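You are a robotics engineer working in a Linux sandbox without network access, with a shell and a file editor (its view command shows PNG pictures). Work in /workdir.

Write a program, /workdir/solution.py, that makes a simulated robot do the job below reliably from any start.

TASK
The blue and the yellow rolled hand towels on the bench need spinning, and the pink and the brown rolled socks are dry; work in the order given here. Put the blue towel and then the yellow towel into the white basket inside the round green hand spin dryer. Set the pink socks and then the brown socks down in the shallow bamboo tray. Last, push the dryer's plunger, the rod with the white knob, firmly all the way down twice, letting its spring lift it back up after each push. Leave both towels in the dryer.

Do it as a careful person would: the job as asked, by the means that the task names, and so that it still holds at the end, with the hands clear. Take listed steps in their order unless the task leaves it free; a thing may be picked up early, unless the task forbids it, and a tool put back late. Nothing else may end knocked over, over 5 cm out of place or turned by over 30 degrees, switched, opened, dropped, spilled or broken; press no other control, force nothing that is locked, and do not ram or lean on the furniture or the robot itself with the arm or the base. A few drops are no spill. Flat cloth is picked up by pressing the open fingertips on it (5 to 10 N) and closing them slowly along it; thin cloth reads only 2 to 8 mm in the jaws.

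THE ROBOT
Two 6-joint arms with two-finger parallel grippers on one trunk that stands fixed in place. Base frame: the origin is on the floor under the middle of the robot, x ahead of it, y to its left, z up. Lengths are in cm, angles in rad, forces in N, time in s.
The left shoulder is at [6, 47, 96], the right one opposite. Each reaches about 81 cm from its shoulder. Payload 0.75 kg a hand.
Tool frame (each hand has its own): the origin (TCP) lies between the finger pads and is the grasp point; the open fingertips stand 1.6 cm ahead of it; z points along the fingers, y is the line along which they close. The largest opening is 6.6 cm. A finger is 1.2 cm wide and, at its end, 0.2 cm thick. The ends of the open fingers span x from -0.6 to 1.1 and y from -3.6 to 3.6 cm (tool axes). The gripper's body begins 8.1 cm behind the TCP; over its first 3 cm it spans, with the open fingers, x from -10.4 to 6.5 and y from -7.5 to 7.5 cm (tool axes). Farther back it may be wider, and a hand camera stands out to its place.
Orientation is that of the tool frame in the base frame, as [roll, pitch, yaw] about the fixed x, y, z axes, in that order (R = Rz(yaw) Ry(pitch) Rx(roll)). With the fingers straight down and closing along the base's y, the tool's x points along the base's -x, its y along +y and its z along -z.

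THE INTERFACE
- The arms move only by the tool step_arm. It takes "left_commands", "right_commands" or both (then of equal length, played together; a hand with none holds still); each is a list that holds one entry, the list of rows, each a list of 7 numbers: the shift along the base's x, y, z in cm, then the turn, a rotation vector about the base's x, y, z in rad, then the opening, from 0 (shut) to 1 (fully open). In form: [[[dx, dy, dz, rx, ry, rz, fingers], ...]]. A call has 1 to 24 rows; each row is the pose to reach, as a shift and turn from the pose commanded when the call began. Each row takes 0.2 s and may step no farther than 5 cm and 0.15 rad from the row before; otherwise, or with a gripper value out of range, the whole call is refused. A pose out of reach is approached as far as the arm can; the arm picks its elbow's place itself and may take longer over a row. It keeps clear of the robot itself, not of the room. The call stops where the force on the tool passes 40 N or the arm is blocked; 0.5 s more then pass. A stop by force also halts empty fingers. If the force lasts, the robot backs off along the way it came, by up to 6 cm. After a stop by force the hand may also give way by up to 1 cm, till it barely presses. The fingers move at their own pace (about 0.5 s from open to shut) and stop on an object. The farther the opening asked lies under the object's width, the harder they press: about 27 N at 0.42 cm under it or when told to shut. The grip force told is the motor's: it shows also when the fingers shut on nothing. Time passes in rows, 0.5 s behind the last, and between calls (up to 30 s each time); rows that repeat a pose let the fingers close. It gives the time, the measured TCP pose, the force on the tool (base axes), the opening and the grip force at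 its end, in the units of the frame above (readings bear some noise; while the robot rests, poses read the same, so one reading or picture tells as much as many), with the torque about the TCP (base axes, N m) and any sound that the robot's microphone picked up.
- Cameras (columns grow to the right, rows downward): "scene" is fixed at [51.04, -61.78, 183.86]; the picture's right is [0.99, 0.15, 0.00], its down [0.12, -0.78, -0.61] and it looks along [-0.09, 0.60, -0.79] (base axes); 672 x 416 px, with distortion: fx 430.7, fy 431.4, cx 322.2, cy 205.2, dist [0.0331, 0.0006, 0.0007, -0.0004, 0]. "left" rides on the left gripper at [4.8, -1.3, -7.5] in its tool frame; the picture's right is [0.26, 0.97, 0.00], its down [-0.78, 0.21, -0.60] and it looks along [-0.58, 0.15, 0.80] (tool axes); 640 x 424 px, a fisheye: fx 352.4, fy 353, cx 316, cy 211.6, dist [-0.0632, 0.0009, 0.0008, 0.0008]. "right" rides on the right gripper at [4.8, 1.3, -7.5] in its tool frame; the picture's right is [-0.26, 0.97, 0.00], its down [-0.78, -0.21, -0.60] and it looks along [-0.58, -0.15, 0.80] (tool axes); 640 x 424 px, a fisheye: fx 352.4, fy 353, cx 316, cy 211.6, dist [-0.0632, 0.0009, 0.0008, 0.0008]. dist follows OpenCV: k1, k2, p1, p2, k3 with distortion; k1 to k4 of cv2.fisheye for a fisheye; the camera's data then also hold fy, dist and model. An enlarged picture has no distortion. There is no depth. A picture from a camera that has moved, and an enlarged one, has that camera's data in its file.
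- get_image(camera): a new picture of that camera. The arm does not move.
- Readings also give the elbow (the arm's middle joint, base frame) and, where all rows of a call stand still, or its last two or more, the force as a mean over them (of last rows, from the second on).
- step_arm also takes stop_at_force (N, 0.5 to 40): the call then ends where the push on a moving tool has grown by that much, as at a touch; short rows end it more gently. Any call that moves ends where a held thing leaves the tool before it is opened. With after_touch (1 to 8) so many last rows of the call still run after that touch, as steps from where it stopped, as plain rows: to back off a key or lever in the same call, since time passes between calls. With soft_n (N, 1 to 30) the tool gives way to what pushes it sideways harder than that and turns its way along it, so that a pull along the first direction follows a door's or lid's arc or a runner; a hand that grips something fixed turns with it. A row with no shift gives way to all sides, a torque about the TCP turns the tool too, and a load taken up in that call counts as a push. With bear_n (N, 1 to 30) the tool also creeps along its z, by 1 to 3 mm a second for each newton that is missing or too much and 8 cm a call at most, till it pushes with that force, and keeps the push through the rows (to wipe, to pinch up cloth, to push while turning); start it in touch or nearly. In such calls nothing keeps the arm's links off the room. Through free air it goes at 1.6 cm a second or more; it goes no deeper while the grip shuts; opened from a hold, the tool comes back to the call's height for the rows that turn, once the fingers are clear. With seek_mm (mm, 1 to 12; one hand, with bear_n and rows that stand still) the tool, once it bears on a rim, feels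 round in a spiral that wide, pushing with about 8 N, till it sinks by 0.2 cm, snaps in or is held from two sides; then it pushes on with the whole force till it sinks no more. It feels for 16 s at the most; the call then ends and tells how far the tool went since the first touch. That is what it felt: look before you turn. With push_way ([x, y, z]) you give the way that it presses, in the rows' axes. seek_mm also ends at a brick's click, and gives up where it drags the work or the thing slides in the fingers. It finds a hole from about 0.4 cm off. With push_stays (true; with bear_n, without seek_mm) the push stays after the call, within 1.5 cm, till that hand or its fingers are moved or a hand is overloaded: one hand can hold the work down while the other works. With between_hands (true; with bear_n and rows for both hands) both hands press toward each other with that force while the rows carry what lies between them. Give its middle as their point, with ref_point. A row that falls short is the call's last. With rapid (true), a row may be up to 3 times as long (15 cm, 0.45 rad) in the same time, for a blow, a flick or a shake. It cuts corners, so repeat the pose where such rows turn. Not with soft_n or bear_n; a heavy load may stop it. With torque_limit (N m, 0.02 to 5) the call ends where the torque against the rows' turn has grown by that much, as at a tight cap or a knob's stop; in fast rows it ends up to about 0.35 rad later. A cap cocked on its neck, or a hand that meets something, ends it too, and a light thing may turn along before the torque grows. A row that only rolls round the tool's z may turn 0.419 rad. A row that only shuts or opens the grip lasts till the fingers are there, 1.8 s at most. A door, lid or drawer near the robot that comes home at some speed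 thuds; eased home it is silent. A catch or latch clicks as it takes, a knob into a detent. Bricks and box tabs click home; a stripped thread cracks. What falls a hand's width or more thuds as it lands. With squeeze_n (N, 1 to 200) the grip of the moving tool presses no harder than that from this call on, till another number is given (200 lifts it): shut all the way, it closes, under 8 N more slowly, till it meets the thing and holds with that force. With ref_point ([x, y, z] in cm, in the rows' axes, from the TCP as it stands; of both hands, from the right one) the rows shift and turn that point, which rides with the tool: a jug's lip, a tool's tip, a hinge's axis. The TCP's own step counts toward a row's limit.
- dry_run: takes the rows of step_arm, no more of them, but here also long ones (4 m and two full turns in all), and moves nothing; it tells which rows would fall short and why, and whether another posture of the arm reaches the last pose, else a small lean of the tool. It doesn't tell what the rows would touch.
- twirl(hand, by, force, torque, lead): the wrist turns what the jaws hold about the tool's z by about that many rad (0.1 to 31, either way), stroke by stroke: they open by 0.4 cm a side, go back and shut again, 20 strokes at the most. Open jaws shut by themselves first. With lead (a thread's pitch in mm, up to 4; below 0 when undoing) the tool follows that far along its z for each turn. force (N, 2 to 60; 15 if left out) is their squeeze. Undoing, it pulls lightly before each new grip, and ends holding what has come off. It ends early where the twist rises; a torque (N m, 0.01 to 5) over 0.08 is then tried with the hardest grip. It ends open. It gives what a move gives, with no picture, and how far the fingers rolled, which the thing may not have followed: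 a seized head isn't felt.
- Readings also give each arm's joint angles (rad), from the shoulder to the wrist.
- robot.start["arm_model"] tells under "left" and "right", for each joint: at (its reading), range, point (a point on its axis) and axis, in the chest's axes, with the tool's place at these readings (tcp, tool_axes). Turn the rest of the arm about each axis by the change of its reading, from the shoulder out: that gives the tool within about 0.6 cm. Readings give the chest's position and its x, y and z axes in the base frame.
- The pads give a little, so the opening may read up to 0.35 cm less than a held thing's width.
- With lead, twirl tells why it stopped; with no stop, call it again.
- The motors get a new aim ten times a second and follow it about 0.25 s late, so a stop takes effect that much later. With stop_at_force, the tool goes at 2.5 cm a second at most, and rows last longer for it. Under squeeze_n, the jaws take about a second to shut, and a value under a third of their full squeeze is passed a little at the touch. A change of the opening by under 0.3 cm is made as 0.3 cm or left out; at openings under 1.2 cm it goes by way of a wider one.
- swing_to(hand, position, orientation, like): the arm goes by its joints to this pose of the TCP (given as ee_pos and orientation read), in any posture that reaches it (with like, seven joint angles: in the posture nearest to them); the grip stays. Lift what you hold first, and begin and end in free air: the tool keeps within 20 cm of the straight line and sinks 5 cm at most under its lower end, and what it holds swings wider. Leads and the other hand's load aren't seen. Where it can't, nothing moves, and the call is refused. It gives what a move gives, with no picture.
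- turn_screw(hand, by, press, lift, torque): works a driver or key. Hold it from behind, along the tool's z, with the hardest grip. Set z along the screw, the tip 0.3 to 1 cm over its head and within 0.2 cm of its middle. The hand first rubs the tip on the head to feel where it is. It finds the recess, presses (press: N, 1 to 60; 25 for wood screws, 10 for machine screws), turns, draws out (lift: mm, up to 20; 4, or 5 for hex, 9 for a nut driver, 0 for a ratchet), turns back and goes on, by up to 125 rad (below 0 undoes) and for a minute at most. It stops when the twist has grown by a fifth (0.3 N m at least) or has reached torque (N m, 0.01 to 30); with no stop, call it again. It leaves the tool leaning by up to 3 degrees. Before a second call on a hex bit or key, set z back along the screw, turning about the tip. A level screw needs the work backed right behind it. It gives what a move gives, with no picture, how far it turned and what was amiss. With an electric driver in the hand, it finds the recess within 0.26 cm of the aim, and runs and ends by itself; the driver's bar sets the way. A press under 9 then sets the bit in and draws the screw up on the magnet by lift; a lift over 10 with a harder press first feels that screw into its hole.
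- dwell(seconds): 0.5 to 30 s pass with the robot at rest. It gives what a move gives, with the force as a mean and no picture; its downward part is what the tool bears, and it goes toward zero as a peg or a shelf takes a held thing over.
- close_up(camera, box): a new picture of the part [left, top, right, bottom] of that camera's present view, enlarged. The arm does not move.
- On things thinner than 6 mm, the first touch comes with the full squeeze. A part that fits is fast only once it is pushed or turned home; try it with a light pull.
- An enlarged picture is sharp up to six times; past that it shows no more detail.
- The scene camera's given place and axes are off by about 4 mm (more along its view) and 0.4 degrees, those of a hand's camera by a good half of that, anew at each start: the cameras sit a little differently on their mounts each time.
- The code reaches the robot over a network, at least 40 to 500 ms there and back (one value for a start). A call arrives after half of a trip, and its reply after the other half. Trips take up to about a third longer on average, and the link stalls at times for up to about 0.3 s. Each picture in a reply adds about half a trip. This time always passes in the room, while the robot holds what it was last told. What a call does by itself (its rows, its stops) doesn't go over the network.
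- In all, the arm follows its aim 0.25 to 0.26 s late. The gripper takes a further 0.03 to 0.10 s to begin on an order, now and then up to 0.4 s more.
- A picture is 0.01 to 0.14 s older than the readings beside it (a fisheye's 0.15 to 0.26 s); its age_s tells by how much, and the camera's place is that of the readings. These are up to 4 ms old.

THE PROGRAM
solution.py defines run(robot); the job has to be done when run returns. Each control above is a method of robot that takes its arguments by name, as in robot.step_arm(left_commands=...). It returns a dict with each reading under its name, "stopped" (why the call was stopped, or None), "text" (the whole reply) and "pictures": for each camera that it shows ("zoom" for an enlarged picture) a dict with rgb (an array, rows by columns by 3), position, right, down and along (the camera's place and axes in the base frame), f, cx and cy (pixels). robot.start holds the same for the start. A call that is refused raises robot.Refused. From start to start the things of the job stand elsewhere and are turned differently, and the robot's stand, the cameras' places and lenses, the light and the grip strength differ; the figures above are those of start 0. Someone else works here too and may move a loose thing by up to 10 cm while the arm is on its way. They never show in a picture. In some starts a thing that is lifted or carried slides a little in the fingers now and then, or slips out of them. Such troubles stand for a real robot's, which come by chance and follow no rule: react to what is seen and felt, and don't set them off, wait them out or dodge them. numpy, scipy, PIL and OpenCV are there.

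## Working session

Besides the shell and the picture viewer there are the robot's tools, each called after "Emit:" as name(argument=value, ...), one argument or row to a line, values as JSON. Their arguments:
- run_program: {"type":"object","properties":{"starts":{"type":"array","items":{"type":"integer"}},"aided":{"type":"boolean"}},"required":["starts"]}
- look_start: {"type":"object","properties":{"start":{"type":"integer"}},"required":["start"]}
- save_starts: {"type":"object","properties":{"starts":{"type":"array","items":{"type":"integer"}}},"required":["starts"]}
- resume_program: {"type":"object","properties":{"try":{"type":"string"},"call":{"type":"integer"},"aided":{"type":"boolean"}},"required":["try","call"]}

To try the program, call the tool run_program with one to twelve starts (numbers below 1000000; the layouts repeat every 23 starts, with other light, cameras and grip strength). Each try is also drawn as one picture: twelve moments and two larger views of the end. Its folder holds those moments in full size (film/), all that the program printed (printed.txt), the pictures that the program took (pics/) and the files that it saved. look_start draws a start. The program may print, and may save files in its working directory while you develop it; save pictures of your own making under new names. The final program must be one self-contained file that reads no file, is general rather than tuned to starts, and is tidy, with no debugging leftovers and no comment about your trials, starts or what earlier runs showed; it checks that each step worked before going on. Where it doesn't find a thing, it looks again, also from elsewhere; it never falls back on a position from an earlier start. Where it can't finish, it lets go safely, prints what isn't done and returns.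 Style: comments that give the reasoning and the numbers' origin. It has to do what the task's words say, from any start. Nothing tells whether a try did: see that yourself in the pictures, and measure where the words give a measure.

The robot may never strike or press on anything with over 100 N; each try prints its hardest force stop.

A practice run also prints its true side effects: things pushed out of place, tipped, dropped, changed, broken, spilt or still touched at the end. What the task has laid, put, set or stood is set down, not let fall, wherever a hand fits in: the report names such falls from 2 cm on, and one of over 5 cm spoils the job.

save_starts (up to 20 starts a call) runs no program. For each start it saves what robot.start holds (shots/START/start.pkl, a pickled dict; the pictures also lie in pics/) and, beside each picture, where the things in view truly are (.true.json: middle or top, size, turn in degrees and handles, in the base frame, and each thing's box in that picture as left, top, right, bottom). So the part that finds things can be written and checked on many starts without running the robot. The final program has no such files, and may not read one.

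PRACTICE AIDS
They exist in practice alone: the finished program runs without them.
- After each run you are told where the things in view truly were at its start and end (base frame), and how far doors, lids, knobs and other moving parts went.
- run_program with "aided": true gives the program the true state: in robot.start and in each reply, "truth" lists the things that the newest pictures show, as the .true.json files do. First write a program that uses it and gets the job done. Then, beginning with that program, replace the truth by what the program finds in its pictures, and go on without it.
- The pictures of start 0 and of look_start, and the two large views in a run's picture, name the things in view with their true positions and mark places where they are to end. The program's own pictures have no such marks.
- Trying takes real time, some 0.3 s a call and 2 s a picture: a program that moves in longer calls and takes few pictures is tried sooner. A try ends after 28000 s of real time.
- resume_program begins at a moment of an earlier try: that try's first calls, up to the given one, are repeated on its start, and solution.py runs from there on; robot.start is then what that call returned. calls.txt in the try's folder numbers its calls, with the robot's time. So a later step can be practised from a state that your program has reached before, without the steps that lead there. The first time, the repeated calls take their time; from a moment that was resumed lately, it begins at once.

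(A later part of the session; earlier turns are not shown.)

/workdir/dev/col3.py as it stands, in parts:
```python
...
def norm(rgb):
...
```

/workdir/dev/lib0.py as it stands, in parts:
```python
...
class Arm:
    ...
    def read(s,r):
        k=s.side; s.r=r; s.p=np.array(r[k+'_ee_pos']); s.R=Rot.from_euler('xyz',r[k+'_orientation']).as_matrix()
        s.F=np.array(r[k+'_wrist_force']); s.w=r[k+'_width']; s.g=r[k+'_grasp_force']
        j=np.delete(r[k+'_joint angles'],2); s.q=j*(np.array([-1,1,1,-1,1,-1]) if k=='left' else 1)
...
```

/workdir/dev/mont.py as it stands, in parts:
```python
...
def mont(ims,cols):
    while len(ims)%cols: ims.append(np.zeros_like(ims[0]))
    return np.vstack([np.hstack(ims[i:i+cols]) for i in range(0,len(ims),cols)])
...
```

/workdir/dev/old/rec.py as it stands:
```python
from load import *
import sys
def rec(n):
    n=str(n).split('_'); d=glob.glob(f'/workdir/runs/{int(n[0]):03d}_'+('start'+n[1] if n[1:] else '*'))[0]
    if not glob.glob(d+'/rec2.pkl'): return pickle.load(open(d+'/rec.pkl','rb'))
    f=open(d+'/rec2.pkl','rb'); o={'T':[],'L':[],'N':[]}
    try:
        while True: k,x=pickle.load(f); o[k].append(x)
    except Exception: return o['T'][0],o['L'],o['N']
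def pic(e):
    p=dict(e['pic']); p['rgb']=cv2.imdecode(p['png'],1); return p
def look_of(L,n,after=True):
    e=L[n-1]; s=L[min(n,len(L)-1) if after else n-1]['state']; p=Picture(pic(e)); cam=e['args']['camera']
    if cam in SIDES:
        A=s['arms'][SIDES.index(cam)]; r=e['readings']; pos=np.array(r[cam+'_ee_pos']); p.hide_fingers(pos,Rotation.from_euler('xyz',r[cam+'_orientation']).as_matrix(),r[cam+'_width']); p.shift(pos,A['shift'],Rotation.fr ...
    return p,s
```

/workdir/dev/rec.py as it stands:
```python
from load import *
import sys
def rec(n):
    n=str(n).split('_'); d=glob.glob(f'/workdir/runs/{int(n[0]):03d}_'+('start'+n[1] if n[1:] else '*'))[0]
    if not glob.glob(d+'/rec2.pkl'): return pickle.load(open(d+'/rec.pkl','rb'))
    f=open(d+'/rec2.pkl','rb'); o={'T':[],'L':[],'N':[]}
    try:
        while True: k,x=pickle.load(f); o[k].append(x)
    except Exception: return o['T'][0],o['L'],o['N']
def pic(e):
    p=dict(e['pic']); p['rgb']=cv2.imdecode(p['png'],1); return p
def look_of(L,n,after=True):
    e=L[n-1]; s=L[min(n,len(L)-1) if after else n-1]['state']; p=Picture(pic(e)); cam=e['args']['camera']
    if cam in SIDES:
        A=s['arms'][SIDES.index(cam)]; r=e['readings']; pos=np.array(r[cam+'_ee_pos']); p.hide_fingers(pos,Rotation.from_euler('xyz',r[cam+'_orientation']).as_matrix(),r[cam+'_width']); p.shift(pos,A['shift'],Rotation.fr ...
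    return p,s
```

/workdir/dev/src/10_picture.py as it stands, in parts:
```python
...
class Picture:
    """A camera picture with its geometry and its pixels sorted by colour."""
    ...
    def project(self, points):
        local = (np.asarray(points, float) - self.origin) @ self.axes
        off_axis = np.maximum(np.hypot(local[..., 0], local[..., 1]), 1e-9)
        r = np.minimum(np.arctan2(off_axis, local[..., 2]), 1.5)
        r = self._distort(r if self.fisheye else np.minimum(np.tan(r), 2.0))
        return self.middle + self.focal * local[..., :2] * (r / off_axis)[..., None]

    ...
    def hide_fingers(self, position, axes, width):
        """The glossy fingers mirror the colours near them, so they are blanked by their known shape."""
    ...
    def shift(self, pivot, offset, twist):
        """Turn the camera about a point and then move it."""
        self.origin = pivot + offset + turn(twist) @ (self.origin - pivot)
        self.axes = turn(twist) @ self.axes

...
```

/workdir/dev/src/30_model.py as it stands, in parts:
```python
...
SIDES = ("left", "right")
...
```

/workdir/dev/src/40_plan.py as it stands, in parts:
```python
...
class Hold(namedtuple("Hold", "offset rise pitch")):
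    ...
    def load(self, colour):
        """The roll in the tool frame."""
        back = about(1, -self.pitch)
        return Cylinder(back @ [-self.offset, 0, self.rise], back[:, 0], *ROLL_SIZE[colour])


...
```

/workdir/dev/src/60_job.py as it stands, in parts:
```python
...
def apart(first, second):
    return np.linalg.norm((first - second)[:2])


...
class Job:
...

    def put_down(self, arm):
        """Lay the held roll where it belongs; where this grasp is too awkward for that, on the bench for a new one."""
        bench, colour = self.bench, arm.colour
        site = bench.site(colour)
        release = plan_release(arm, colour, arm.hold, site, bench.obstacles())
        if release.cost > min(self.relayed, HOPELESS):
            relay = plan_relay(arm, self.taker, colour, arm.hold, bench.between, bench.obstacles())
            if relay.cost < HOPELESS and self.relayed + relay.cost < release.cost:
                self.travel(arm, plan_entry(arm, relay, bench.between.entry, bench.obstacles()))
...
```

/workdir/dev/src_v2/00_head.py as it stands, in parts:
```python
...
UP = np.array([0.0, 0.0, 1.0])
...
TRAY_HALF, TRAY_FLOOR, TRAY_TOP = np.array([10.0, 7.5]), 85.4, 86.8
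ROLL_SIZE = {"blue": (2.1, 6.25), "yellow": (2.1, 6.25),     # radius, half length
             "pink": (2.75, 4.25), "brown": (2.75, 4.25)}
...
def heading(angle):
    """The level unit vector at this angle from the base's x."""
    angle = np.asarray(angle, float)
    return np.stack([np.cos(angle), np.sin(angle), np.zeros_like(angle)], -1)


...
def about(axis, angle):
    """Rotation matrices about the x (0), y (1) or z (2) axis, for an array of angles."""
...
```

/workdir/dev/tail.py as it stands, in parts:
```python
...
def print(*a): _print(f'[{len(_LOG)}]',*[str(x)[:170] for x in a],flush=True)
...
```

View /workdir/dev/a.png

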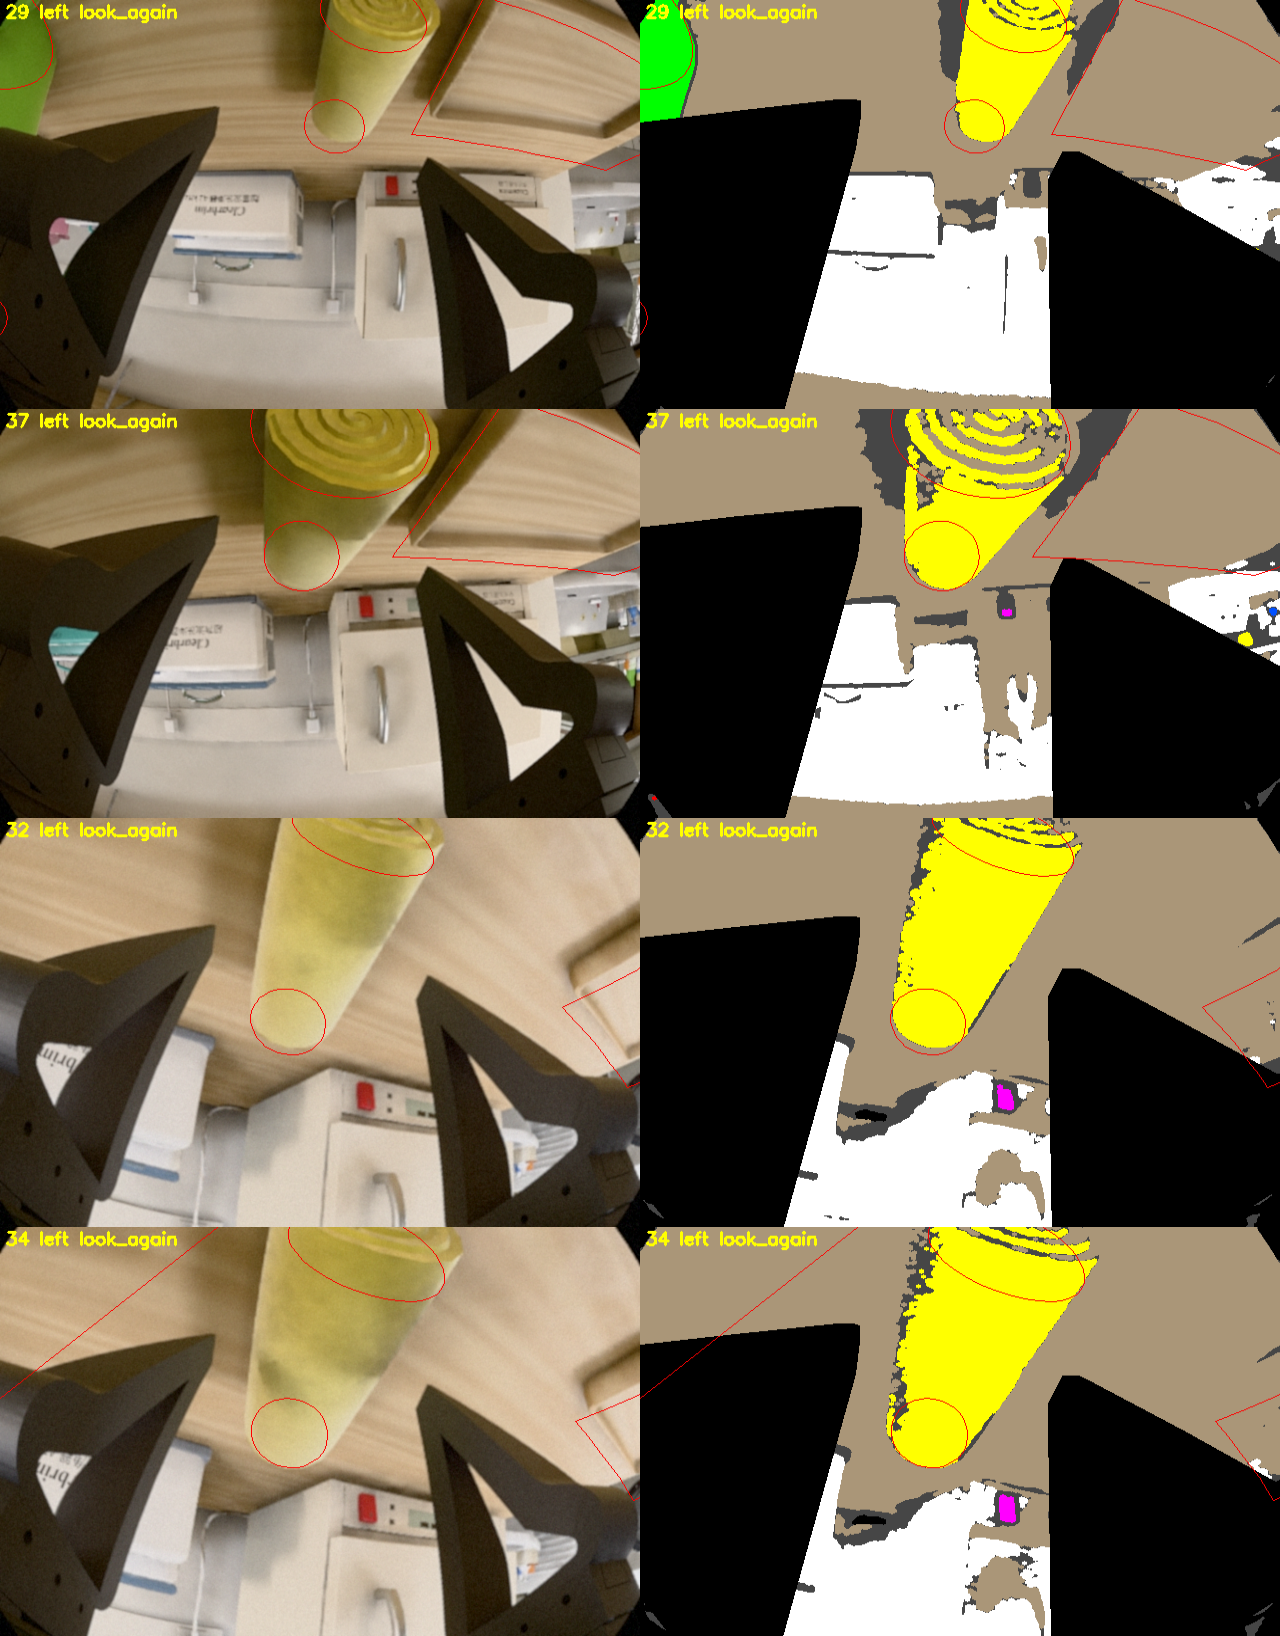

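```bash
cd /workdir/dev; cat > tds.py <<'E'
# build the tray data set: pictures (as Picture args) with the true tray pose
from rec import *
import os
D=[]
for d in sorted(glob.glob('/workdir/runs/01*')):
    if not os.path.exists(d+'/rec2.pkl'): continue
    name=d.split('/')[-1]; run=f"{int(name[:3])}_{name.split('start')[1]}"
    T0,L,N=rec(run)
    tr=None
    for T in [T0]+[e['truth'] for e in L]:
        for t in T or []:
            if t['name']=='bamboo tray' and 'top' in t and tr is None: tr=np.array([*t['top'][:2],np.radians(t['yaw'])])
    for e in L:
        for t in e['truth'] or []:
            if t['name']=='bamboo tray' and 'top' in t: tr=np.array([*t['top'][:2],np.radians(t['yaw'])])
        if 'pic' not in e: continue
        cam=e['args']['camera']; st=e['stack']
        if cam=='scene' or 'inspect' in st or 'put_down' in st:
            s=L[min(e['n'],len(L)-1)]['state']
            D.append(dict(run=run,n=e['n'],cam=cam,stack=st,tray=tr,pic=e['pic'],state=s,readings=e['readings']))
print(len(D)); pickle.dump(D,open('tds.pkl','wb'))
E
python3 tds.py; ls -la tds.pkl
cat >> rec.py <<'E'
def dpic(d):
    p=Picture(pic(d)); cam=d['cam']
    if cam in SIDES:
        A=d['state']['arms'][SIDES.index(cam)]; r=d['readings']; pos=np.array(r[cam+'_ee_pos']); p.hide_fingers(pos,Rotation.from_euler('xyz',r[cam+'_orientation']).as_matrix(),r[cam+'_width']); p.shift(pos,A['shift'],Rotation.from_matrix(A['twist']).as_rotvec())
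    return p
E
cat > t22.py <<'E'
from rec import *
D=pickle.load(open('tds.pkl','rb')); ims=[]; seen=set()
for d in D:
    key=(d['run'],d['cam'])
    if d['cam']=='right' or key in seen: continue
    if d['cam']=='left' and not ('inspect' in d['stack'] and 'put_down' in d['stack'] and d['state']['rolls']['pink'][0][0]>0 and apart(d['state']['rolls']['pink'][0],d['tray'])<9): continue
    if d['cam']=='scene' and d['n']<2: continue
    seen.add(key); p=dpic(d)
    g=np.stack(np.meshgrid(np.arange(-14,14,.1),np.arange(-11,11,.1)),-1)
    pts=np.concatenate([g@about(2,d['tray'][2])[:2,:2].T+d['tray'][:2],np.full(g.shape[:2]+(1,),TRAY_TOP)],-1)
    im=cv2.remap(p.rgb[...,::-1].copy(),p.project(pts).astype(np.float32),None,cv2.INTER_LINEAR)
    cv2.putText(im,f"{d['run']} {d['n']}{d['cam'][0]}",(3,14),0,.5,(0,0,255),1); ims.append(im)
print(len(ims)); cv2.imwrite('a.png',mont(ims,6))
E
python3 t22.py
```

```text
567
-rw-r--r-- 1 agent agent 244611558 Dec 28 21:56 tds.pkl
35
```

View /workdir/dev/a.png

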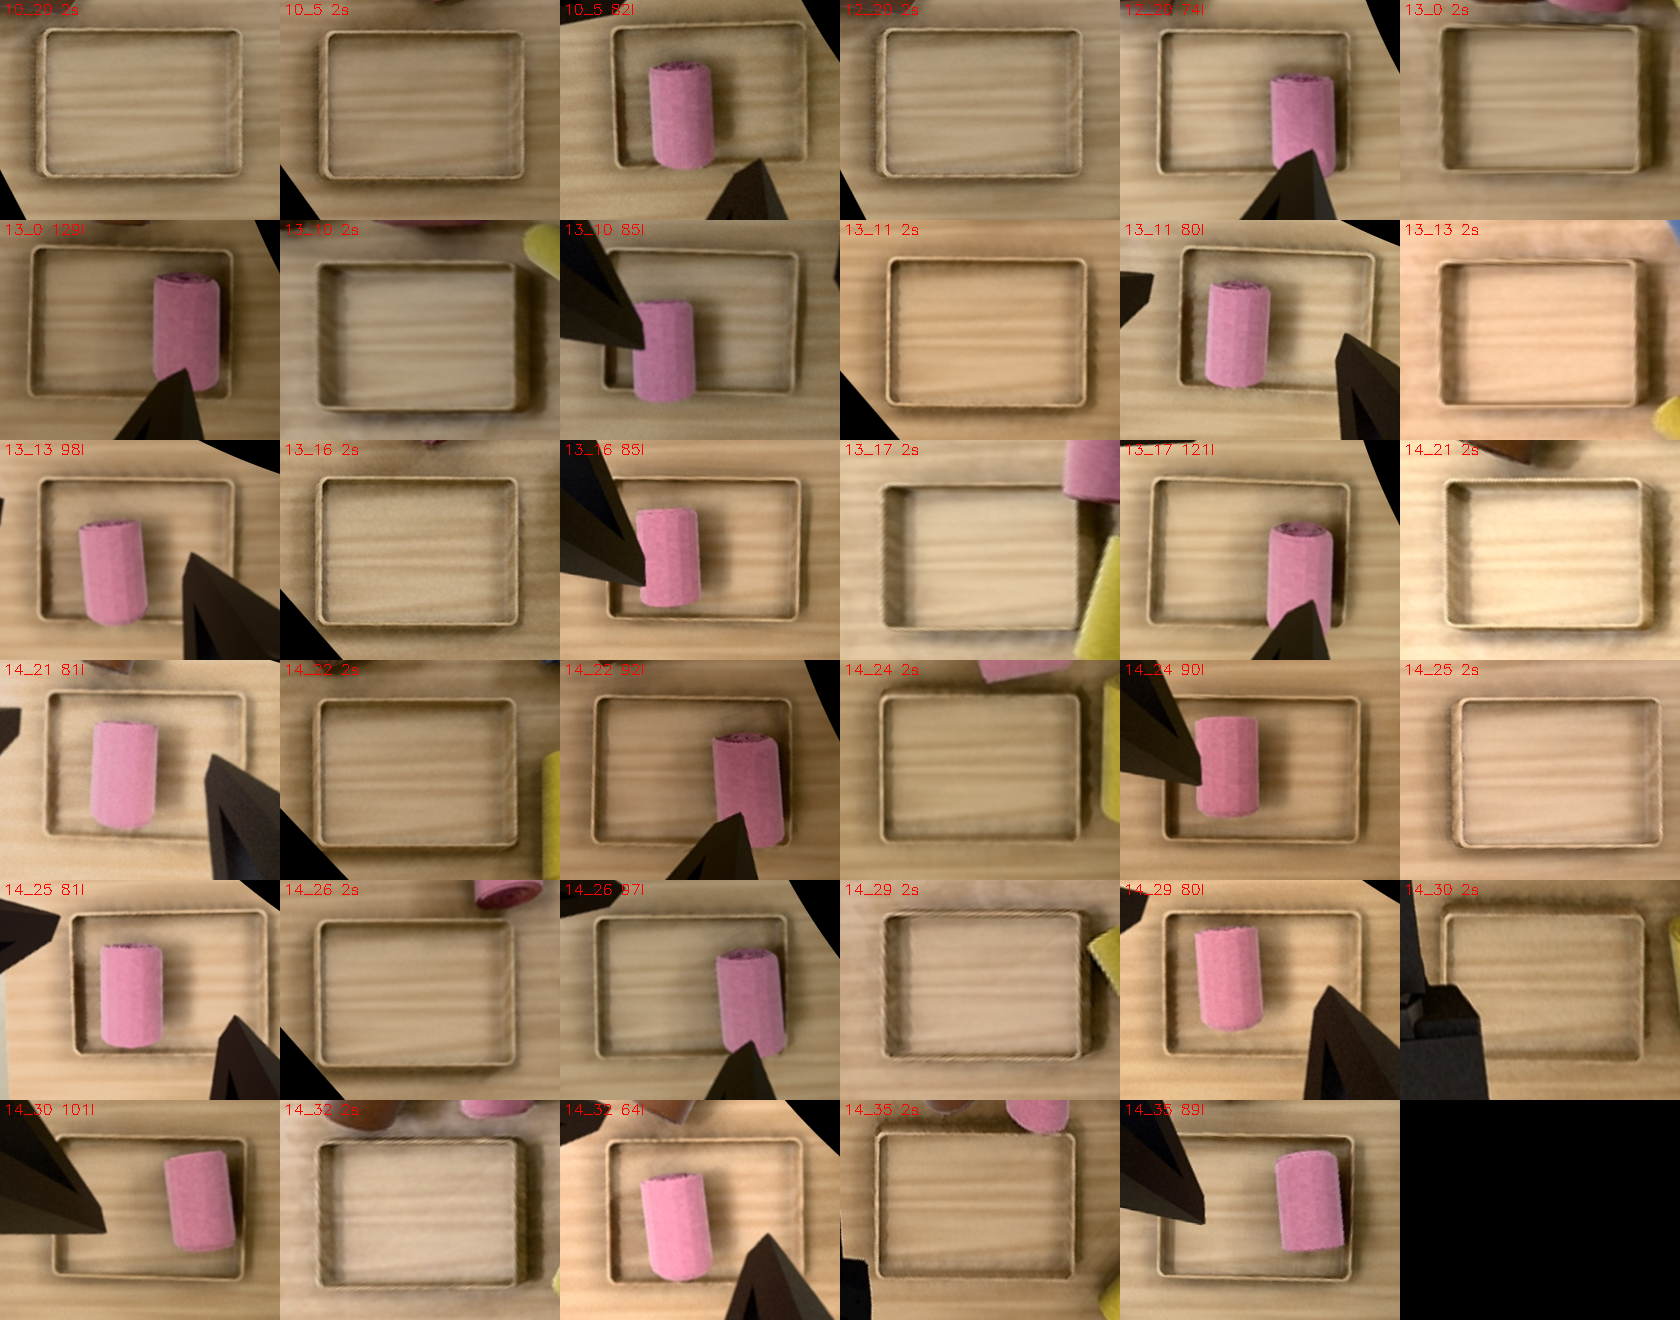

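```bash
cd /workdir/dev; cat > t23.py <<'E'
from rec import *
import time
def find_tray2(picture, middle, span, avoid=None, cap=0.10, hid=0.35, step=0.2, off=0.5, tol=3):
    grey = np.log(picture.rgb.astype(np.float32).mean(2) + 10)
    hiding = np.any([picture.masks[name] for name in ("black", "green", *ROLL_SIZE)], axis=0)
    line = np.arange(-span, span + step / 2, step)
    points = np.stack(np.meshgrid(line + middle[0], line + middle[1], TRAY_TOP), -1)[:, :, 0]
    pixels = picture.project(points).astype(np.float32)
    grey, hiding, wood = (cv2.remap(image.astype(np.float32), pixels, None, cv2.INTER_LINEAR, borderValue=border)
                          for image, border in ((grey, 0), (hiding, 1), (picture.masks["wood"], 0)))
    hiding = cv2.dilate(hiding, np.ones((7, 7), np.uint8))
    centre = (len(line) - 1) / 2
    half = np.round((TRAY_HALF - 0.2) / step).astype(int)
    k=int(round(off/step))
    def best_at(angle):
        warp = cv2.getRotationMatrix2D((centre, centre), np.degrees(angle), 1)
        image, hidden, floor = (cv2.warpAffine(i, warp, i.shape, borderValue=b) for i, b in ((grey, 0), (hiding, 1), (wood, 0)))
        walls = []
        for axis in (1, 0):
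            def size(across, along):
                return (across, along) if axis == 1 else (along, across)
            smooth = cv2.blur(image, size(1, 7))
            ridge = smooth - (np.roll(smooth, k, axis) + np.roll(smooth, -k, axis)) / 2
            ridge = np.clip(ridge / cap, -1, 1)
            ridge = cv2.dilate(ridge, np.ones(size(tol, 1)[::-1], np.uint8)) * 0.8 + 0.2 * ridge
            ridge[hidden > 0] = hid
            wall = np.maximum(cv2.blur(ridge, size(1, 2 * half[axis] - 9)), 0.02)
            walls += [np.roll(wall, sign * half[1 - axis], axis) for sign in (1, -1)]
        score = np.prod(walls, axis=0) ** 0.25
        score[cv2.blur(floor, tuple(2 * half)) < 0.3] = 0
        score[:half[1]] = score[-half[1]:] = score[:, :half[0]] = score[:, -half[0]:] = 0
        if avoid is not None:
            xy = middle[:2] + np.stack(np.meshgrid(line,line),-1) @ about(2, angle)[:2, :2].T
            if abs(np.sin(angle-avoid[2]))<.3: score[np.linalg.norm(xy-avoid[:2],axis=-1)<4]=0
        row, column = np.unravel_index(score.argmax(), score.shape)
        xy = middle[:2] + about(2, angle)[:2, :2] @ [line[column], line[row]]
        return score.max(), xy[0], xy[1], angle
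    angle = max(best_at(a) for a in np.radians(np.arange(0, 180, 3.0)))[3]
    strength, *pose = max(best_at(angle + a) for a in np.radians(np.arange(-2, 2.1, 1.0)))
    return np.array(pose), strength
if __name__=='__main__':
    D=pickle.load(open('tds.pkl','rb')); R=[]
    kw=eval('dict('+(sys.argv[2] if len(sys.argv)>2 else '')+')')
    D=[d for d in D if d['cam']!='right'][::int(sys.argv[1])]
    for d in D:
        p=dpic(d); t=time.time(); a,s=find_tray2(p,d['tray'],25,**kw); t=time.time()-t; b,f=find_tray2(p,d['tray'],25,d['tray'],**kw)
        e=apart(a,d['tray']); R.append((d['run'],d['n'],d['cam'],d['stack'][-3],s,e,f,a-d['tray']))
        print(d['run'],d['n'],d['cam'],d['stack'][-3],f"s {s:.2f} err {e:.1f} ang {np.degrees(np.arcsin(np.sin(2*(a[2]-d['tray'][2]))))/2:.0f} false {f:.2f} t {t:.2f}")
    pickle.dump(R,open('o_tray.pkl','wb'))
E
timeout 550 python3 t23.py 5
```

```text
10_20 1 scene survey s 0.97 err 0.8 ang -0 false 0.58 t 0.32
10_20 24 scene locate s 1.00 err 0.8 ang -0 false 0.58 t 0.30
10_20 51 scene locate s 1.00 err 0.8 ang -0 false 0.57 t 0.31
10_5 14 scene put_down s 1.00 err 0.7 ang -0 false 0.69 t 0.31
10_5 52 scene put_down s 1.00 err 0.7 ang -0 false 0.73 t 0.23
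10_5 75 scene put_down s 0.71 err 0.6 ang -0 false 0.56 t 0.27
10_5 85 scene _run_code s 0.97 err 0.7 ang -0 false 0.72 t 0.27
10_5 103 scene pump s 0.84 err 0.7 ang -0 false 0.65 t 0.28
12_20 23 scene locate s 1.00 err 0.8 ang -0 false 0.60 t 0.29
12_20 53 scene locate s 1.00 err 0.8 ang -0 false 0.67 t 0.28
12_20 74 left inspect s 0.75 err 1.1 ang 1 false 0.54 t 0.28
12_20 88 left put_down s 0.51 err 22.9 ang -2 false 0.51 t 0.28
13_0 2 scene survey s 0.98 err 1.2 ang -0 false 0.52 t 0.28
13_0 27 left inspect s 0.74 err 1.8 ang -0 false 0.55 t 0.28
13_0 61 scene locate s 0.98 err 1.2 ang -0 false 0.53 t 0.27
13_0 92 scene put_down s 0.91 err 1.3 ang -0 false 0.52 t 0.26
13_0 115 left put_down s 0.49 err 1.7 ang 3 false 0.44 t 0.28
13_0 131 scene locate s 0.99 err 1.2 ang -0 false 0.55 t 0.26
13_0 149 scene locate s 0.97 err 1.2 ang -0 false 0.59 t 0.27
13_10 15 scene put_down s 1.00 err 0.7 ang -0 false 0.59 t 0.27
13_10 38 left put_down s 0.43 err 15.6 ang -42 false 0.43 t 0.27
13_10 64 scene _run_code s 0.99 err 0.7 ang -0 false 0.60 t 0.26
13_10 87 scene locate s 0.78 err 0.7 ang -0 false 0.63 t 0.26
13_10 108 left put_down s 0.54 err 23.4 ang -0 false 0.54 t 0.26
13_11 2 scene survey s 0.99 err 0.6 ang 1 false 0.65 t 0.26
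13_11 24 left inspect s 0.54 err 15.2 ang -0 false 0.54 t 0.27
13_11 43 scene locate s 0.99 err 0.6 ang 1 false 0.73 t 0.27
13_11 63 scene locate s 0.98 err 0.6 ang 1 false 0.71 t 0.27
13_11 81 scene locate s 0.89 err 0.6 ang -0 false 0.73 t 0.28
13_11 99 left inspect s 0.63 err 1.4 ang 1 false 0.51 t 0.28
13_13 3 scene locate s 0.93 err 0.6 ang -0 false 0.52 t 0.28
13_13 32 scene put_down s 0.93 err 0.6 ang -0 false 0.53 t 0.28
13_13 58 scene locate s 0.93 err 0.7 ang -0 false 0.53 t 0.27
13_13 91 scene put_down s 0.77 err 0.6 ang -0 false 0.50 t 0.28
13_13 101 scene _run_code s 0.96 err 0.6 ang -0 false 0.55 t 0.27
13_13 119 scene pump s 0.93 err 0.6 ang -0 false 0.54 t 0.28
13_16 24 scene locate s 1.00 err 0.2 ang -0 false 0.70 t 0.27
13_16 46 scene locate s 1.00 err 0.2 ang -0 false 0.76 t 0.27
13_16 78 scene put_down s 0.84 err 0.2 ang -0 false 0.60 t 0.27
13_16 88 scene _run_code s 1.00 err 0.2 ang -0 false 0.76 t 0.27
13_16 108 scene pump s 0.90 err 0.2 ang -0 false 0.65 t 0.26
13_17 14 scene put_down s 0.95 err 0.7 ang -0 false 0.53 t 0.27
13_17 46 scene put_down s 0.95 err 0.7 ang -0 false 0.64 t 0.27
13_17 77 left put_down s 0.00 err 35.4 ang 45 false 0.00 t 0.27
13_17 103 scene _run_code s 0.97 err 0.6 ang -0 false 0.63 t 0.28
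13_17 123 scene locate s 0.97 err 0.6 ang -0 false 0.66 t 0.28
13_17 142 scene locate s 0.82 err 0.6 ang -0 false 0.67 t 0.28
14_21 5 left inspect s 0.65 err 0.6 ang -0 false 0.58 t 0.27
14_21 28 scene locate s 1.00 err 0.3 ang -0 false 0.51 t 0.27
14_21 62 scene locate s 1.00 err 0.3 ang -0 false 0.55 t 0.27
14_21 81 left inspect s 0.71 err 0.6 ang -0 false 0.51 t 0.27
14_21 95 left put_down s 0.48 err 14.3 ang 2 false 0.48 t 0.27
14_22 1 scene survey s 0.97 err 0.4 ang -0 false 0.57 t 0.28
14_22 26 scene put_down s 1.00 err 0.4 ang -0 false 0.69 t 0.28
14_22 53 scene locate s 1.00 err 0.4 ang -0 false 0.63 t 0.29
14_22 85 scene put_down s 0.85 err 0.4 ang -0 false 0.55 t 0.28
14_22 95 scene _run_code s 0.81 err 0.4 ang -0 false 0.58 t 0.27
14_22 113 scene pump s 0.80 err 0.3 ang -0 false 0.59 t 0.27
14_24 14 scene put_down s 0.99 err 0.0 ang -0 false 0.53 t 0.28
14_24 38 left put_down s 0.41 err 21.2 ang 4 false 0.41 t 0.27
14_24 64 scene _run_code s 0.98 err 0.2 ang 1 false 0.55 t 0.27
14_24 90 left inspect s 0.78 err 0.2 ang -0 false 0.48 t 0.27
14_24 103 left put_down s 0.50 err 20.7 ang 1 false 0.50 t 0.28
14_25 1 scene survey s 0.86 err 2.0 ang -0 false 0.46 t 0.27
14_25 25 scene locate s 0.84 err 2.0 ang -1 false 0.56 t 0.28
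14_25 53 scene put_down s 0.84 err 2.0 ang -1 false 0.61 t 0.28
14_25 75 left put_down s 0.44 err 5.9 ang -0 false 0.44 t 0.27
14_25 93 scene put_down s 0.68 err 1.8 ang -1 false 0.55 t 0.28
14_25 126 scene _run_code s 0.64 err 1.8 ang -1 false 0.56 t 0.28
14_26 14 scene put_down s 1.00 err 0.6 ang -0 false 0.55 t 0.28
14_26 42 scene locate s 0.99 err 0.6 ang -0 false 0.55 t 0.28
14_26 78 scene locate s 0.99 err 0.6 ang -0 false 0.60 t 0.27
14_26 97 left inspect s 0.72 err 0.9 ang -1 false 0.57 t 0.28
14_26 110 left put_down s 0.57 err 18.1 ang 0 false 0.57 t 0.27
14_29 1 scene survey s 0.90 err 0.4 ang -0 false 0.55 t 0.29
14_29 24 scene locate s 0.77 err 0.4 ang -0 false 0.57 t 0.28
14_29 52 scene put_down s 1.00 err 0.4 ang -0 false 0.56 t 0.27
14_29 74 left put_down s 0.42 err 18.6 ang 0 false 0.42 t 0.27
14_29 92 scene put_down s 0.80 err 0.4 ang -0 false 0.58 t 0.27
14_29 125 scene _run_code s 1.00 err 0.4 ang -0 false 0.61 t 0.26
14_30 23 scene locate s 0.84 err 0.3 ang 1 false 0.75 t 0.26
14_30 50 scene put_down s 0.98 err 0.2 ang 1 false 0.70 t 0.27
14_30 82 scene locate s 0.82 err 0.3 ang 1 false 0.74 t 0.26
14_30 102 scene locate s 0.67 err 17.7 ang 1 false 0.67 t 0.27
14_30 120 left inspect s 0.74 err 0.3 ang -0 false 0.56 t 0.28
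14_32 2 scene survey s 0.95 err 0.7 ang -0 false 0.53 t 0.27
14_32 34 scene put_down s 0.88 err 0.7 ang -0 false 0.53 t 0.28
14_32 57 scene put_down s 0.83 err 0.6 ang -0 false 0.57 t 0.27
14_32 67 scene _run_code s 0.86 err 0.6 ang -1 false 0.60 t 0.28
14_32 92 left inspect s 0.77 err 0.4 ang -0 false 0.54 t 0.27
14_35 2 scene survey s 0.95 err 0.6 ang 1 false 0.69 t 0.28
14_35 28 left inspect s 0.62 err 1.2 ang -0 false 0.55 t 0.28
14_35 62 scene locate s 0.94 err 0.6 ang 1 false 0.79 t 0.28
14_35 82 scene put_down s 0.62 err 17.5 ang 2 false 0.62 t 0.27
14_35 92 scene _run_code s 0.55 err 15.3 ang -0 false 0.55 t 0.28
14_35 111 left inspect s 0.62 err 22.9 ang 1 false 0.62 t 0.28
14_35 130 left inspect s 0.66 err 0.8 ang -0 false 0.50 t 0.28
```

```bash
cd /workdir/dev; cat > t24.py <<'E'
from rec import *
from t23 import find_tray2
def wall_contrasts(picture, tray, off=0.5):
    grey = np.log(cv2.GaussianBlur(picture.rgb.astype(np.float32).mean(2),(0,0),0.6) + 10)
    hiding = cv2.dilate(np.any([picture.masks[name] for name in ("black", "green", *ROLL_SIZE)], axis=0).astype(np.uint8),np.ones((7,7),np.uint8))
    out=[]
    for k in range(4):
        n=heading(tray[2]+k*np.pi/2); t=np.cross(UP,n); h=TRAY_HALF[k%2]-.2; l=TRAY_HALF[1-k%2]-1
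        s=np.linspace(-l,l,60); a=np.arange(-1.5,1.51,.1)
        best=-1
        for slope in (-.04,-.02,0,.02,.04):
            pts=np.append(tray[:2],TRAY_TOP)+(h+a[:,None,None]+slope*s[:,None])*n+s[:,None]*t
            px=picture.project(pts).astype(np.float32)
            g=cv2.remap(grey,px,None,cv2.INTER_LINEAR); vis=cv2.remap(hiding,px,None,cv2.INTER_NEAREST,borderValue=1)[5:-5].max(0)==0
            if vis.sum()<10: best=np.nan; break
            r=(g[5:-5]-(g[:-10]+g[10:])/2)[5:-5][:,vis]
            best=max(best,np.median(r,1).max())
        out.append(best)
    return np.array(out)
D=pickle.load(open('tds.pkl','rb'))
D=[d for d in D if d['cam']!='right'][2::7]
for d in D:
    p=dpic(d); a,s=find_tray2(p,d['tray'],25); b,f=find_tray2(p,d['tray'],25,d['tray'])
    print(d['run'],d['n'],d['cam'],f"err {apart(a,d['tray']):.1f}",wall_contrasts(p,a),'false',wall_contrasts(p,b),f"{apart(b,d['tray']):.0f}")
E
timeout 550 python3 t24.py
```

```text
10_20 3 scene err 0.8 [0.29 0.39 0.19 0.32] false [0.07 0.17 0.06 0.  ] 18
10_20 47 scene err 0.8 [0.3  0.41 0.21 0.34] false [0.25 0.09 0.18 0.04] 5
10_5 23 scene err 0.7 [0.29 0.53 0.27 0.36] false [0.08 0.26 0.1  0.  ] 18
10_5 63 scene err 0.7 [0.36 0.55 0.32 0.41] false [0.08 0.29 0.11 0.  ] 18
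10_5 85 scene err 0.7 [0.53 0.51 0.27 0.46] false [0.08 0.23 0.09 0.  ] 18
12_20 2 scene err 0.8 [0.29 0.39 0.19 0.31] false [0.07 0.17 0.05 0.  ] 18
12_20 52 scene err 0.8 [0.28 0.42 0.19 0.32] false [0.07 0.16 0.09 0.  ] 18
12_20 75 scene err 0.8 [0.3  0.4  0.17 0.3 ] false [0.07 0.01 0.08 0.  ] 18
12_20 96 scene err 0.8 [0.41 0.52 0.18 0.33] false [0.07 0.01 0.09 0.  ] 18
13_0 27 left err 1.8 [0.3   nan 0.44 0.14] false [0.31  nan 0.44 0.08] 4
13_0 71 scene err 1.2 [0.21 0.17 0.25 0.11] false [0.01 0.04 0.04 0.09] 23
13_0 114 scene err 1.2 [0.24 0.12 0.19 0.11] false [0.08 0.   0.06 0.16] 17
13_0 132 scene err 1.2 [0.29 0.35 0.47 0.32] false [0.29 0.14 0.1  0.01] 4
13_10 2 scene err 0.7 [0.19 0.38 0.29 0.33] false [0.06 0.06 0.07 0.  ] 18
13_10 38 left err 15.6 [0.    nan 0.01  nan] false [0.    nan 0.01  nan] 16
13_10 79 left err 23.0 [ nan 0.09 0.   0.13] false [ nan 0.09 0.   0.13] 23
13_10 107 scene err 0.7 [ nan 0.32 0.26 0.42] false [0.05 0.03 0.08 0.  ] 18
13_11 3 scene err 0.6 [0.49 0.4  0.45 0.31] false [ nan 0.4  0.08 0.  ] 18
13_11 37 scene err 0.6 [0.52 0.42 0.52 0.31] false [0.07 0.5  0.08 0.  ] 18
13_11 63 scene err 0.6 [0.65 0.38 0.44 0.3 ] false [0.07 0.39 0.08 0.  ] 18
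13_11 83 scene err 0.6 [0.86 0.48 0.51 0.4 ] false [0.07 0.49 0.09 0.  ] 18
13_13 2 scene err 0.6 [0.2  0.15 0.24 0.13] false [0.01 0.05 0.05 0.05] 23
13_13 41 scene err 0.6 [0.2  0.15 0.26 0.1 ] false [0.02 0.   0.11 0.19] 18
13_13 79 scene err 0.6 [0.2  0.15 0.25 0.11] false [0.02 0.   0.12 0.19] 18
13_13 101 scene err 0.6 [0.28 0.32 0.24 0.26] false [0.25 0.01 0.07 0.22] 3
13_16 2 scene err 0.2 [0.5  0.51 0.37 0.39] false [0.07 0.08 0.1  0.01] 18
13_16 41 left err 35.4 [nan nan nan nan] false [nan nan nan nan] 35
13_16 79 left err 19.0 [0.07 0.01  nan 0.  ] false [0.07 0.01  nan 0.  ] 19
13_16 106 left err 1.4 [ nan 0.48 0.1  0.37] false [ nan 0.46  nan 0.35] 6
13_17 14 scene err 0.7 [0.19 0.24 0.3  0.12] false [0.29 0.18 0.01 0.  ] 17
13_17 57 scene err 0.7 [0.21 0.23 0.31 0.12] false [0.   0.    nan 0.05] 23
13_17 102 scene err 0.7 [0.18 0.27 0.19 0.12] false [0.   0.    nan 0.05] 23
13_17 124 scene err 0.6 [0.24 0.36 0.51 0.19] false [0.67 0.31 0.   0.15] 5
14_21 2 scene err 0.3 [0.2  0.4  0.19 0.33] false [ nan 0.   0.07 0.16] 19
14_21 28 scene err 0.3 [0.22 0.4  0.19 0.32] false [0.2  0.03 0.17 0.06] 6
14_21 64 scene err 0.3 [0.22 0.4  0.2  0.32] false [0.08 0.   0.05 0.18] 18
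14_21 94 scene err 0.2 [0.29 0.37 0.19 0.35] false [0.03 0.01 0.07 0.18] 3
14_22 2 scene err 0.4 [0.4  0.41 0.37 0.39] false [0.08 0.06 0.1  0.  ] 18
14_22 47 scene err 0.4 [0.4  0.46 0.26 0.4 ] false [0.07 0.04 0.09 0.  ] 18
14_22 85 scene err 0.4 [0.41 0.43 0.37 0.39] false [0.06 0.   0.01 0.01] 23
14_22 105 left err 20.9 [ nan 0.09 0.    nan] false [ nan 0.09 0.    nan] 21
14_24 3 scene err 0.0 [0.51 0.3  0.64 0.12] false [0.2   nan 0.65 0.07] 7
14_24 43 scene err 0.0 [0.51 0.29 0.42 0.12] false [0.19  nan 0.4  0.07] 7
14_24 83 scene err 0.2 [nan 0.2 0.4 nan] false [0.08 0.   0.07 0.36] 17
14_24 103 left err 20.7 [ nan 0.09 0.    nan] false [ nan 0.09 0.    nan] 21
14_25 3 scene err 2.0 [0.24 0.38 0.2  0.29] false [0.06 0.04 0.08 0.  ] 18
14_25 43 scene err 2.0 [0.25 0.39 0.19 0.28] false [0.06 0.04 0.09 0.  ] 18
14_25 81 left err 2.9 [0.6  0.38 0.42 0.19] false [0.13 0.39 0.1  0.19] 4
14_25 101 scene err 1.8 [0.38 0.49  nan 0.34] false [0.33 0.35 0.08 0.  ] 2
14_26 14 scene err 0.6 [0.58 0.42 0.25 0.37] false [0.07 0.08 0.08 0.01] 18
14_26 54 left err 21.5 [ nan 0.11 0.01  nan] false [ nan 0.11 0.01  nan] 21
14_26 91 left err 20.7 [0.09 0.    nan  nan] false [0.09 0.    nan  nan] 21
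14_26 116 left err 1.4 [0.63 0.44  nan 0.23] false [0.23 0.62 0.09  nan] 5
14_29 14 scene err 0.4 [0.24 0.13 0.35 0.13] false [0.09 0.   0.01 0.12] 20
14_29 52 scene err 0.4 [0.24 0.12 0.3  0.13] false [0.09 0.   0.   0.11] 20
14_29 81 scene err 0.4 [0.38 0.23 0.25 0.18] false [0.17 0.01 0.07 0.23] 4
14_29 101 scene err 0.4 [0.38 0.28 0.5  0.18] false [0.05 0.2   nan 0.15] 6
14_30 24 scene err 0.3 [0.45 0.22 0.45 0.14] false [0.09 0.   0.06 0.41] 17
14_30 72 scene err 0.3 [0.46 0.21 0.3  0.13] false [0.08 0.   0.07 0.27] 17
14_30 102 scene err 17.7 [0.08 0.   0.07 0.45] false [0.08 0.   0.07 0.45] 18
14_30 122 scene err 17.5 [0.08 0.01 0.06 0.02] false [0.08 0.01 0.06 0.02] 17
14_32 24 scene err 0.7 [0.23 0.18  nan 0.12] false [0.25 0.   0.01 0.21] 18
14_32 58 left err 0.6 [0.38  nan 0.28  nan] false [0.07 0.28  nan  nan] 17
14_32 85 scene err 0.7 [0.27 0.18 0.28 0.17] false [0.06 0.07 0.08 0.  ] 18
14_35 2 scene err 0.6 [0.6  0.31 0.47 0.17] false [0.08 0.09 0.11 0.01] 18
14_35 38 left err 17.8 [0.04  nan  nan  nan] false [0.04  nan  nan  nan] 18
14_35 72 scene err 0.6 [0.67  nan  nan 0.18] false [0.13 0.59 0.08 0.  ] 18
14_35 101 scene err 0.6 [0.67  nan  nan 0.19] false [0.07 0.5  0.08 0.  ] 18
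14_35 123 scene err 0.8 [0.13  nan 0.22 0.15] false [0.07 0.53 0.08 0.  ] 18
```

```bash
cd /workdir/dev; python3 - <<'E'
s=open('t23.py').read()
a=s.index("            smooth = cv2.blur"); b=s.index("            walls += [")
s=s[:a]+'''            ridge = np.clip(image - (np.roll(image, k, axis) + np.roll(image, -k, axis)) / 2, -2 * cap, 2 * cap) / cap
            ridge[hidden > 0] = hid
            ridge = cv2.blur(ridge, size(1, seg))
            ridge = np.minimum(cv2.dilate(ridge, np.ones(size(tol, 1)[::-1], np.uint8)), 1 + 0.1 * ridge)
            wall = np.maximum(cv2.blur(ridge, size(1, 2 * half[axis] - 7 - seg)), 0.02)
'''+s[b:]
s=s.replace("cap=0.10, hid=0.35, step=0.2, off=0.5, tol=3","cap=0.16, hid=0.35, step=0.2, off=0.6, tol=3, seg=31")
s=s.replace("        print(d['run']","        if len(sys.argv)>3: print(d['run']")
s+='''
    for cam in ('scene','left'):
        ok=np.array([r[4] for r in R if r[2]==cam and r[5]<3.2]); fa=np.array([r[6] for r in R if r[2]==cam])
        print(cam,len(ok),'of',len(fa),'true q',np.quantile(ok,[0,.05,.1,.25,.5]),'false q',np.quantile(fa,[.5,.9,.97,1]),'wrong best',np.round(sorted([r[4] for r in R if r[2]==cam and r[5]>=3.2])[-4:],2))
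'''
open('t23.py','w').write(s)
E
(timeout 550 python3 t23.py 4 "" v > o1.txt &  timeout 550 python3 t23.py 4 "cap=0.22" > o2.txt; wait); tail -2 o1.txt; tail -2 o2.txt; grep left o1.txt | head -40
```

```text
scene 87 of 90 true q [0.73 0.79 0.83 0.96 1.09] false q [0.7  0.79 0.83 0.86] wrong best [0.68 0.75 0.78]
left 17 of 31 true q [0.52 0.53 0.57 0.68 0.76] false q [0.6  0.67 0.69 0.7 ] wrong best [0.59 0.62 0.63 0.65]
scene 87 of 90 true q [0.61 0.7  0.75 0.85 1.02] false q [0.62 0.7  0.75 0.76] wrong best [0.58 0.66 0.68]
left 17 of 31 true q [0.49 0.5  0.52 0.61 0.72] false q [0.57 0.62 0.63 0.64] wrong best [0.55 0.57 0.59 0.6 ]
10_5 66 left inspect s 0.76 err 1.4 ang -0 false 0.68 t 0.25
10_5 95 left put_down s 0.54 err 21.5 ang 12 false 0.54 t 0.24
12_20 94 left inspect s 0.86 err 1.3 ang -0 false 0.67 t 0.26
13_0 115 left put_down s 0.59 err 1.6 ang -0 false 0.49 t 0.26
13_0 142 left put_down s 0.65 err 22.5 ang -3 false 0.65 t 0.29
13_10 38 left put_down s 0.48 err 19.1 ang -27 false 0.48 t 0.26
13_10 85 left inspect s 0.80 err 0.9 ang -0 false 0.66 t 0.33
13_10 114 left inspect s 0.78 err 0.9 ang -0 false 0.70 t 0.27
13_11 15 left put_down s 0.00 err 35.4 ang 45 false 0.00 t 0.27
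13_11 53 left put_down s 0.00 err 35.4 ang 45 false 0.00 t 0.26
13_11 93 left put_down s 0.48 err 15.2 ang -0 false 0.48 t 0.26
13_13 111 left put_down s 0.60 err 2.3 ang 5 false 0.60 t 0.26
13_16 41 left put_down s 0.00 err 35.4 ang 45 false 0.00 t 0.29
13_16 85 left inspect s 0.89 err 0.2 ang -0 false 0.66 t 0.27
13_17 5 left inspect s 0.74 err 0.6 ang -0 false 0.64 t 0.32
13_17 135 left put_down s 0.59 err 22.9 ang -2 false 0.59 t 0.28
14_21 61 left inspect s 0.48 err 18.3 ang 0 false 0.48 t 0.28
14_21 101 left inspect s 0.89 err 0.0 ang -0 false 0.67 t 0.27
14_22 86 left put_down s 0.52 err 1.0 ang -0 false 0.52 t 0.28
14_24 84 left put_down s 0.63 err 17.3 ang -1 false 0.63 t 0.28
14_25 94 left put_down s 0.54 err 14.8 ang -8 false 0.54 t 0.24
14_26 5 left inspect s 0.68 err 0.2 ang -0 false 0.61 t 0.26
14_26 54 left put_down s 0.51 err 20.7 ang -13 false 0.51 t 0.26
14_26 97 left inspect s 0.96 err 1.0 ang -0 false 0.65 t 0.28
14_29 27 left inspect s 0.72 err 1.7 ang -0 false 0.67 t 0.28
14_29 99 left inspect s 1.00 err 0.8 ang -0 false 0.69 t 0.24
14_30 120 left inspect s 0.76 err 0.3 ang -0 false 0.64 t 0.24
14_32 58 left put_down s 0.53 err 2.0 ang -0 false 0.49 t 0.33
14_32 86 left put_down s 0.55 err 18.8 ang 0 false 0.55 t 0.31
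14_35 102 left put_down s 0.62 err 23.1 ang -0 false 0.62 t 0.24
14_35 130 left inspect s 0.93 err 0.3 ang -0 false 0.60 t 0.25
left 17 of 31 true q [0.52 0.53 0.57 0.68 0.76] false q [0.6  0.67 0.69 0.7 ] wrong best [0.59 0.62 0.63 0.65]
```

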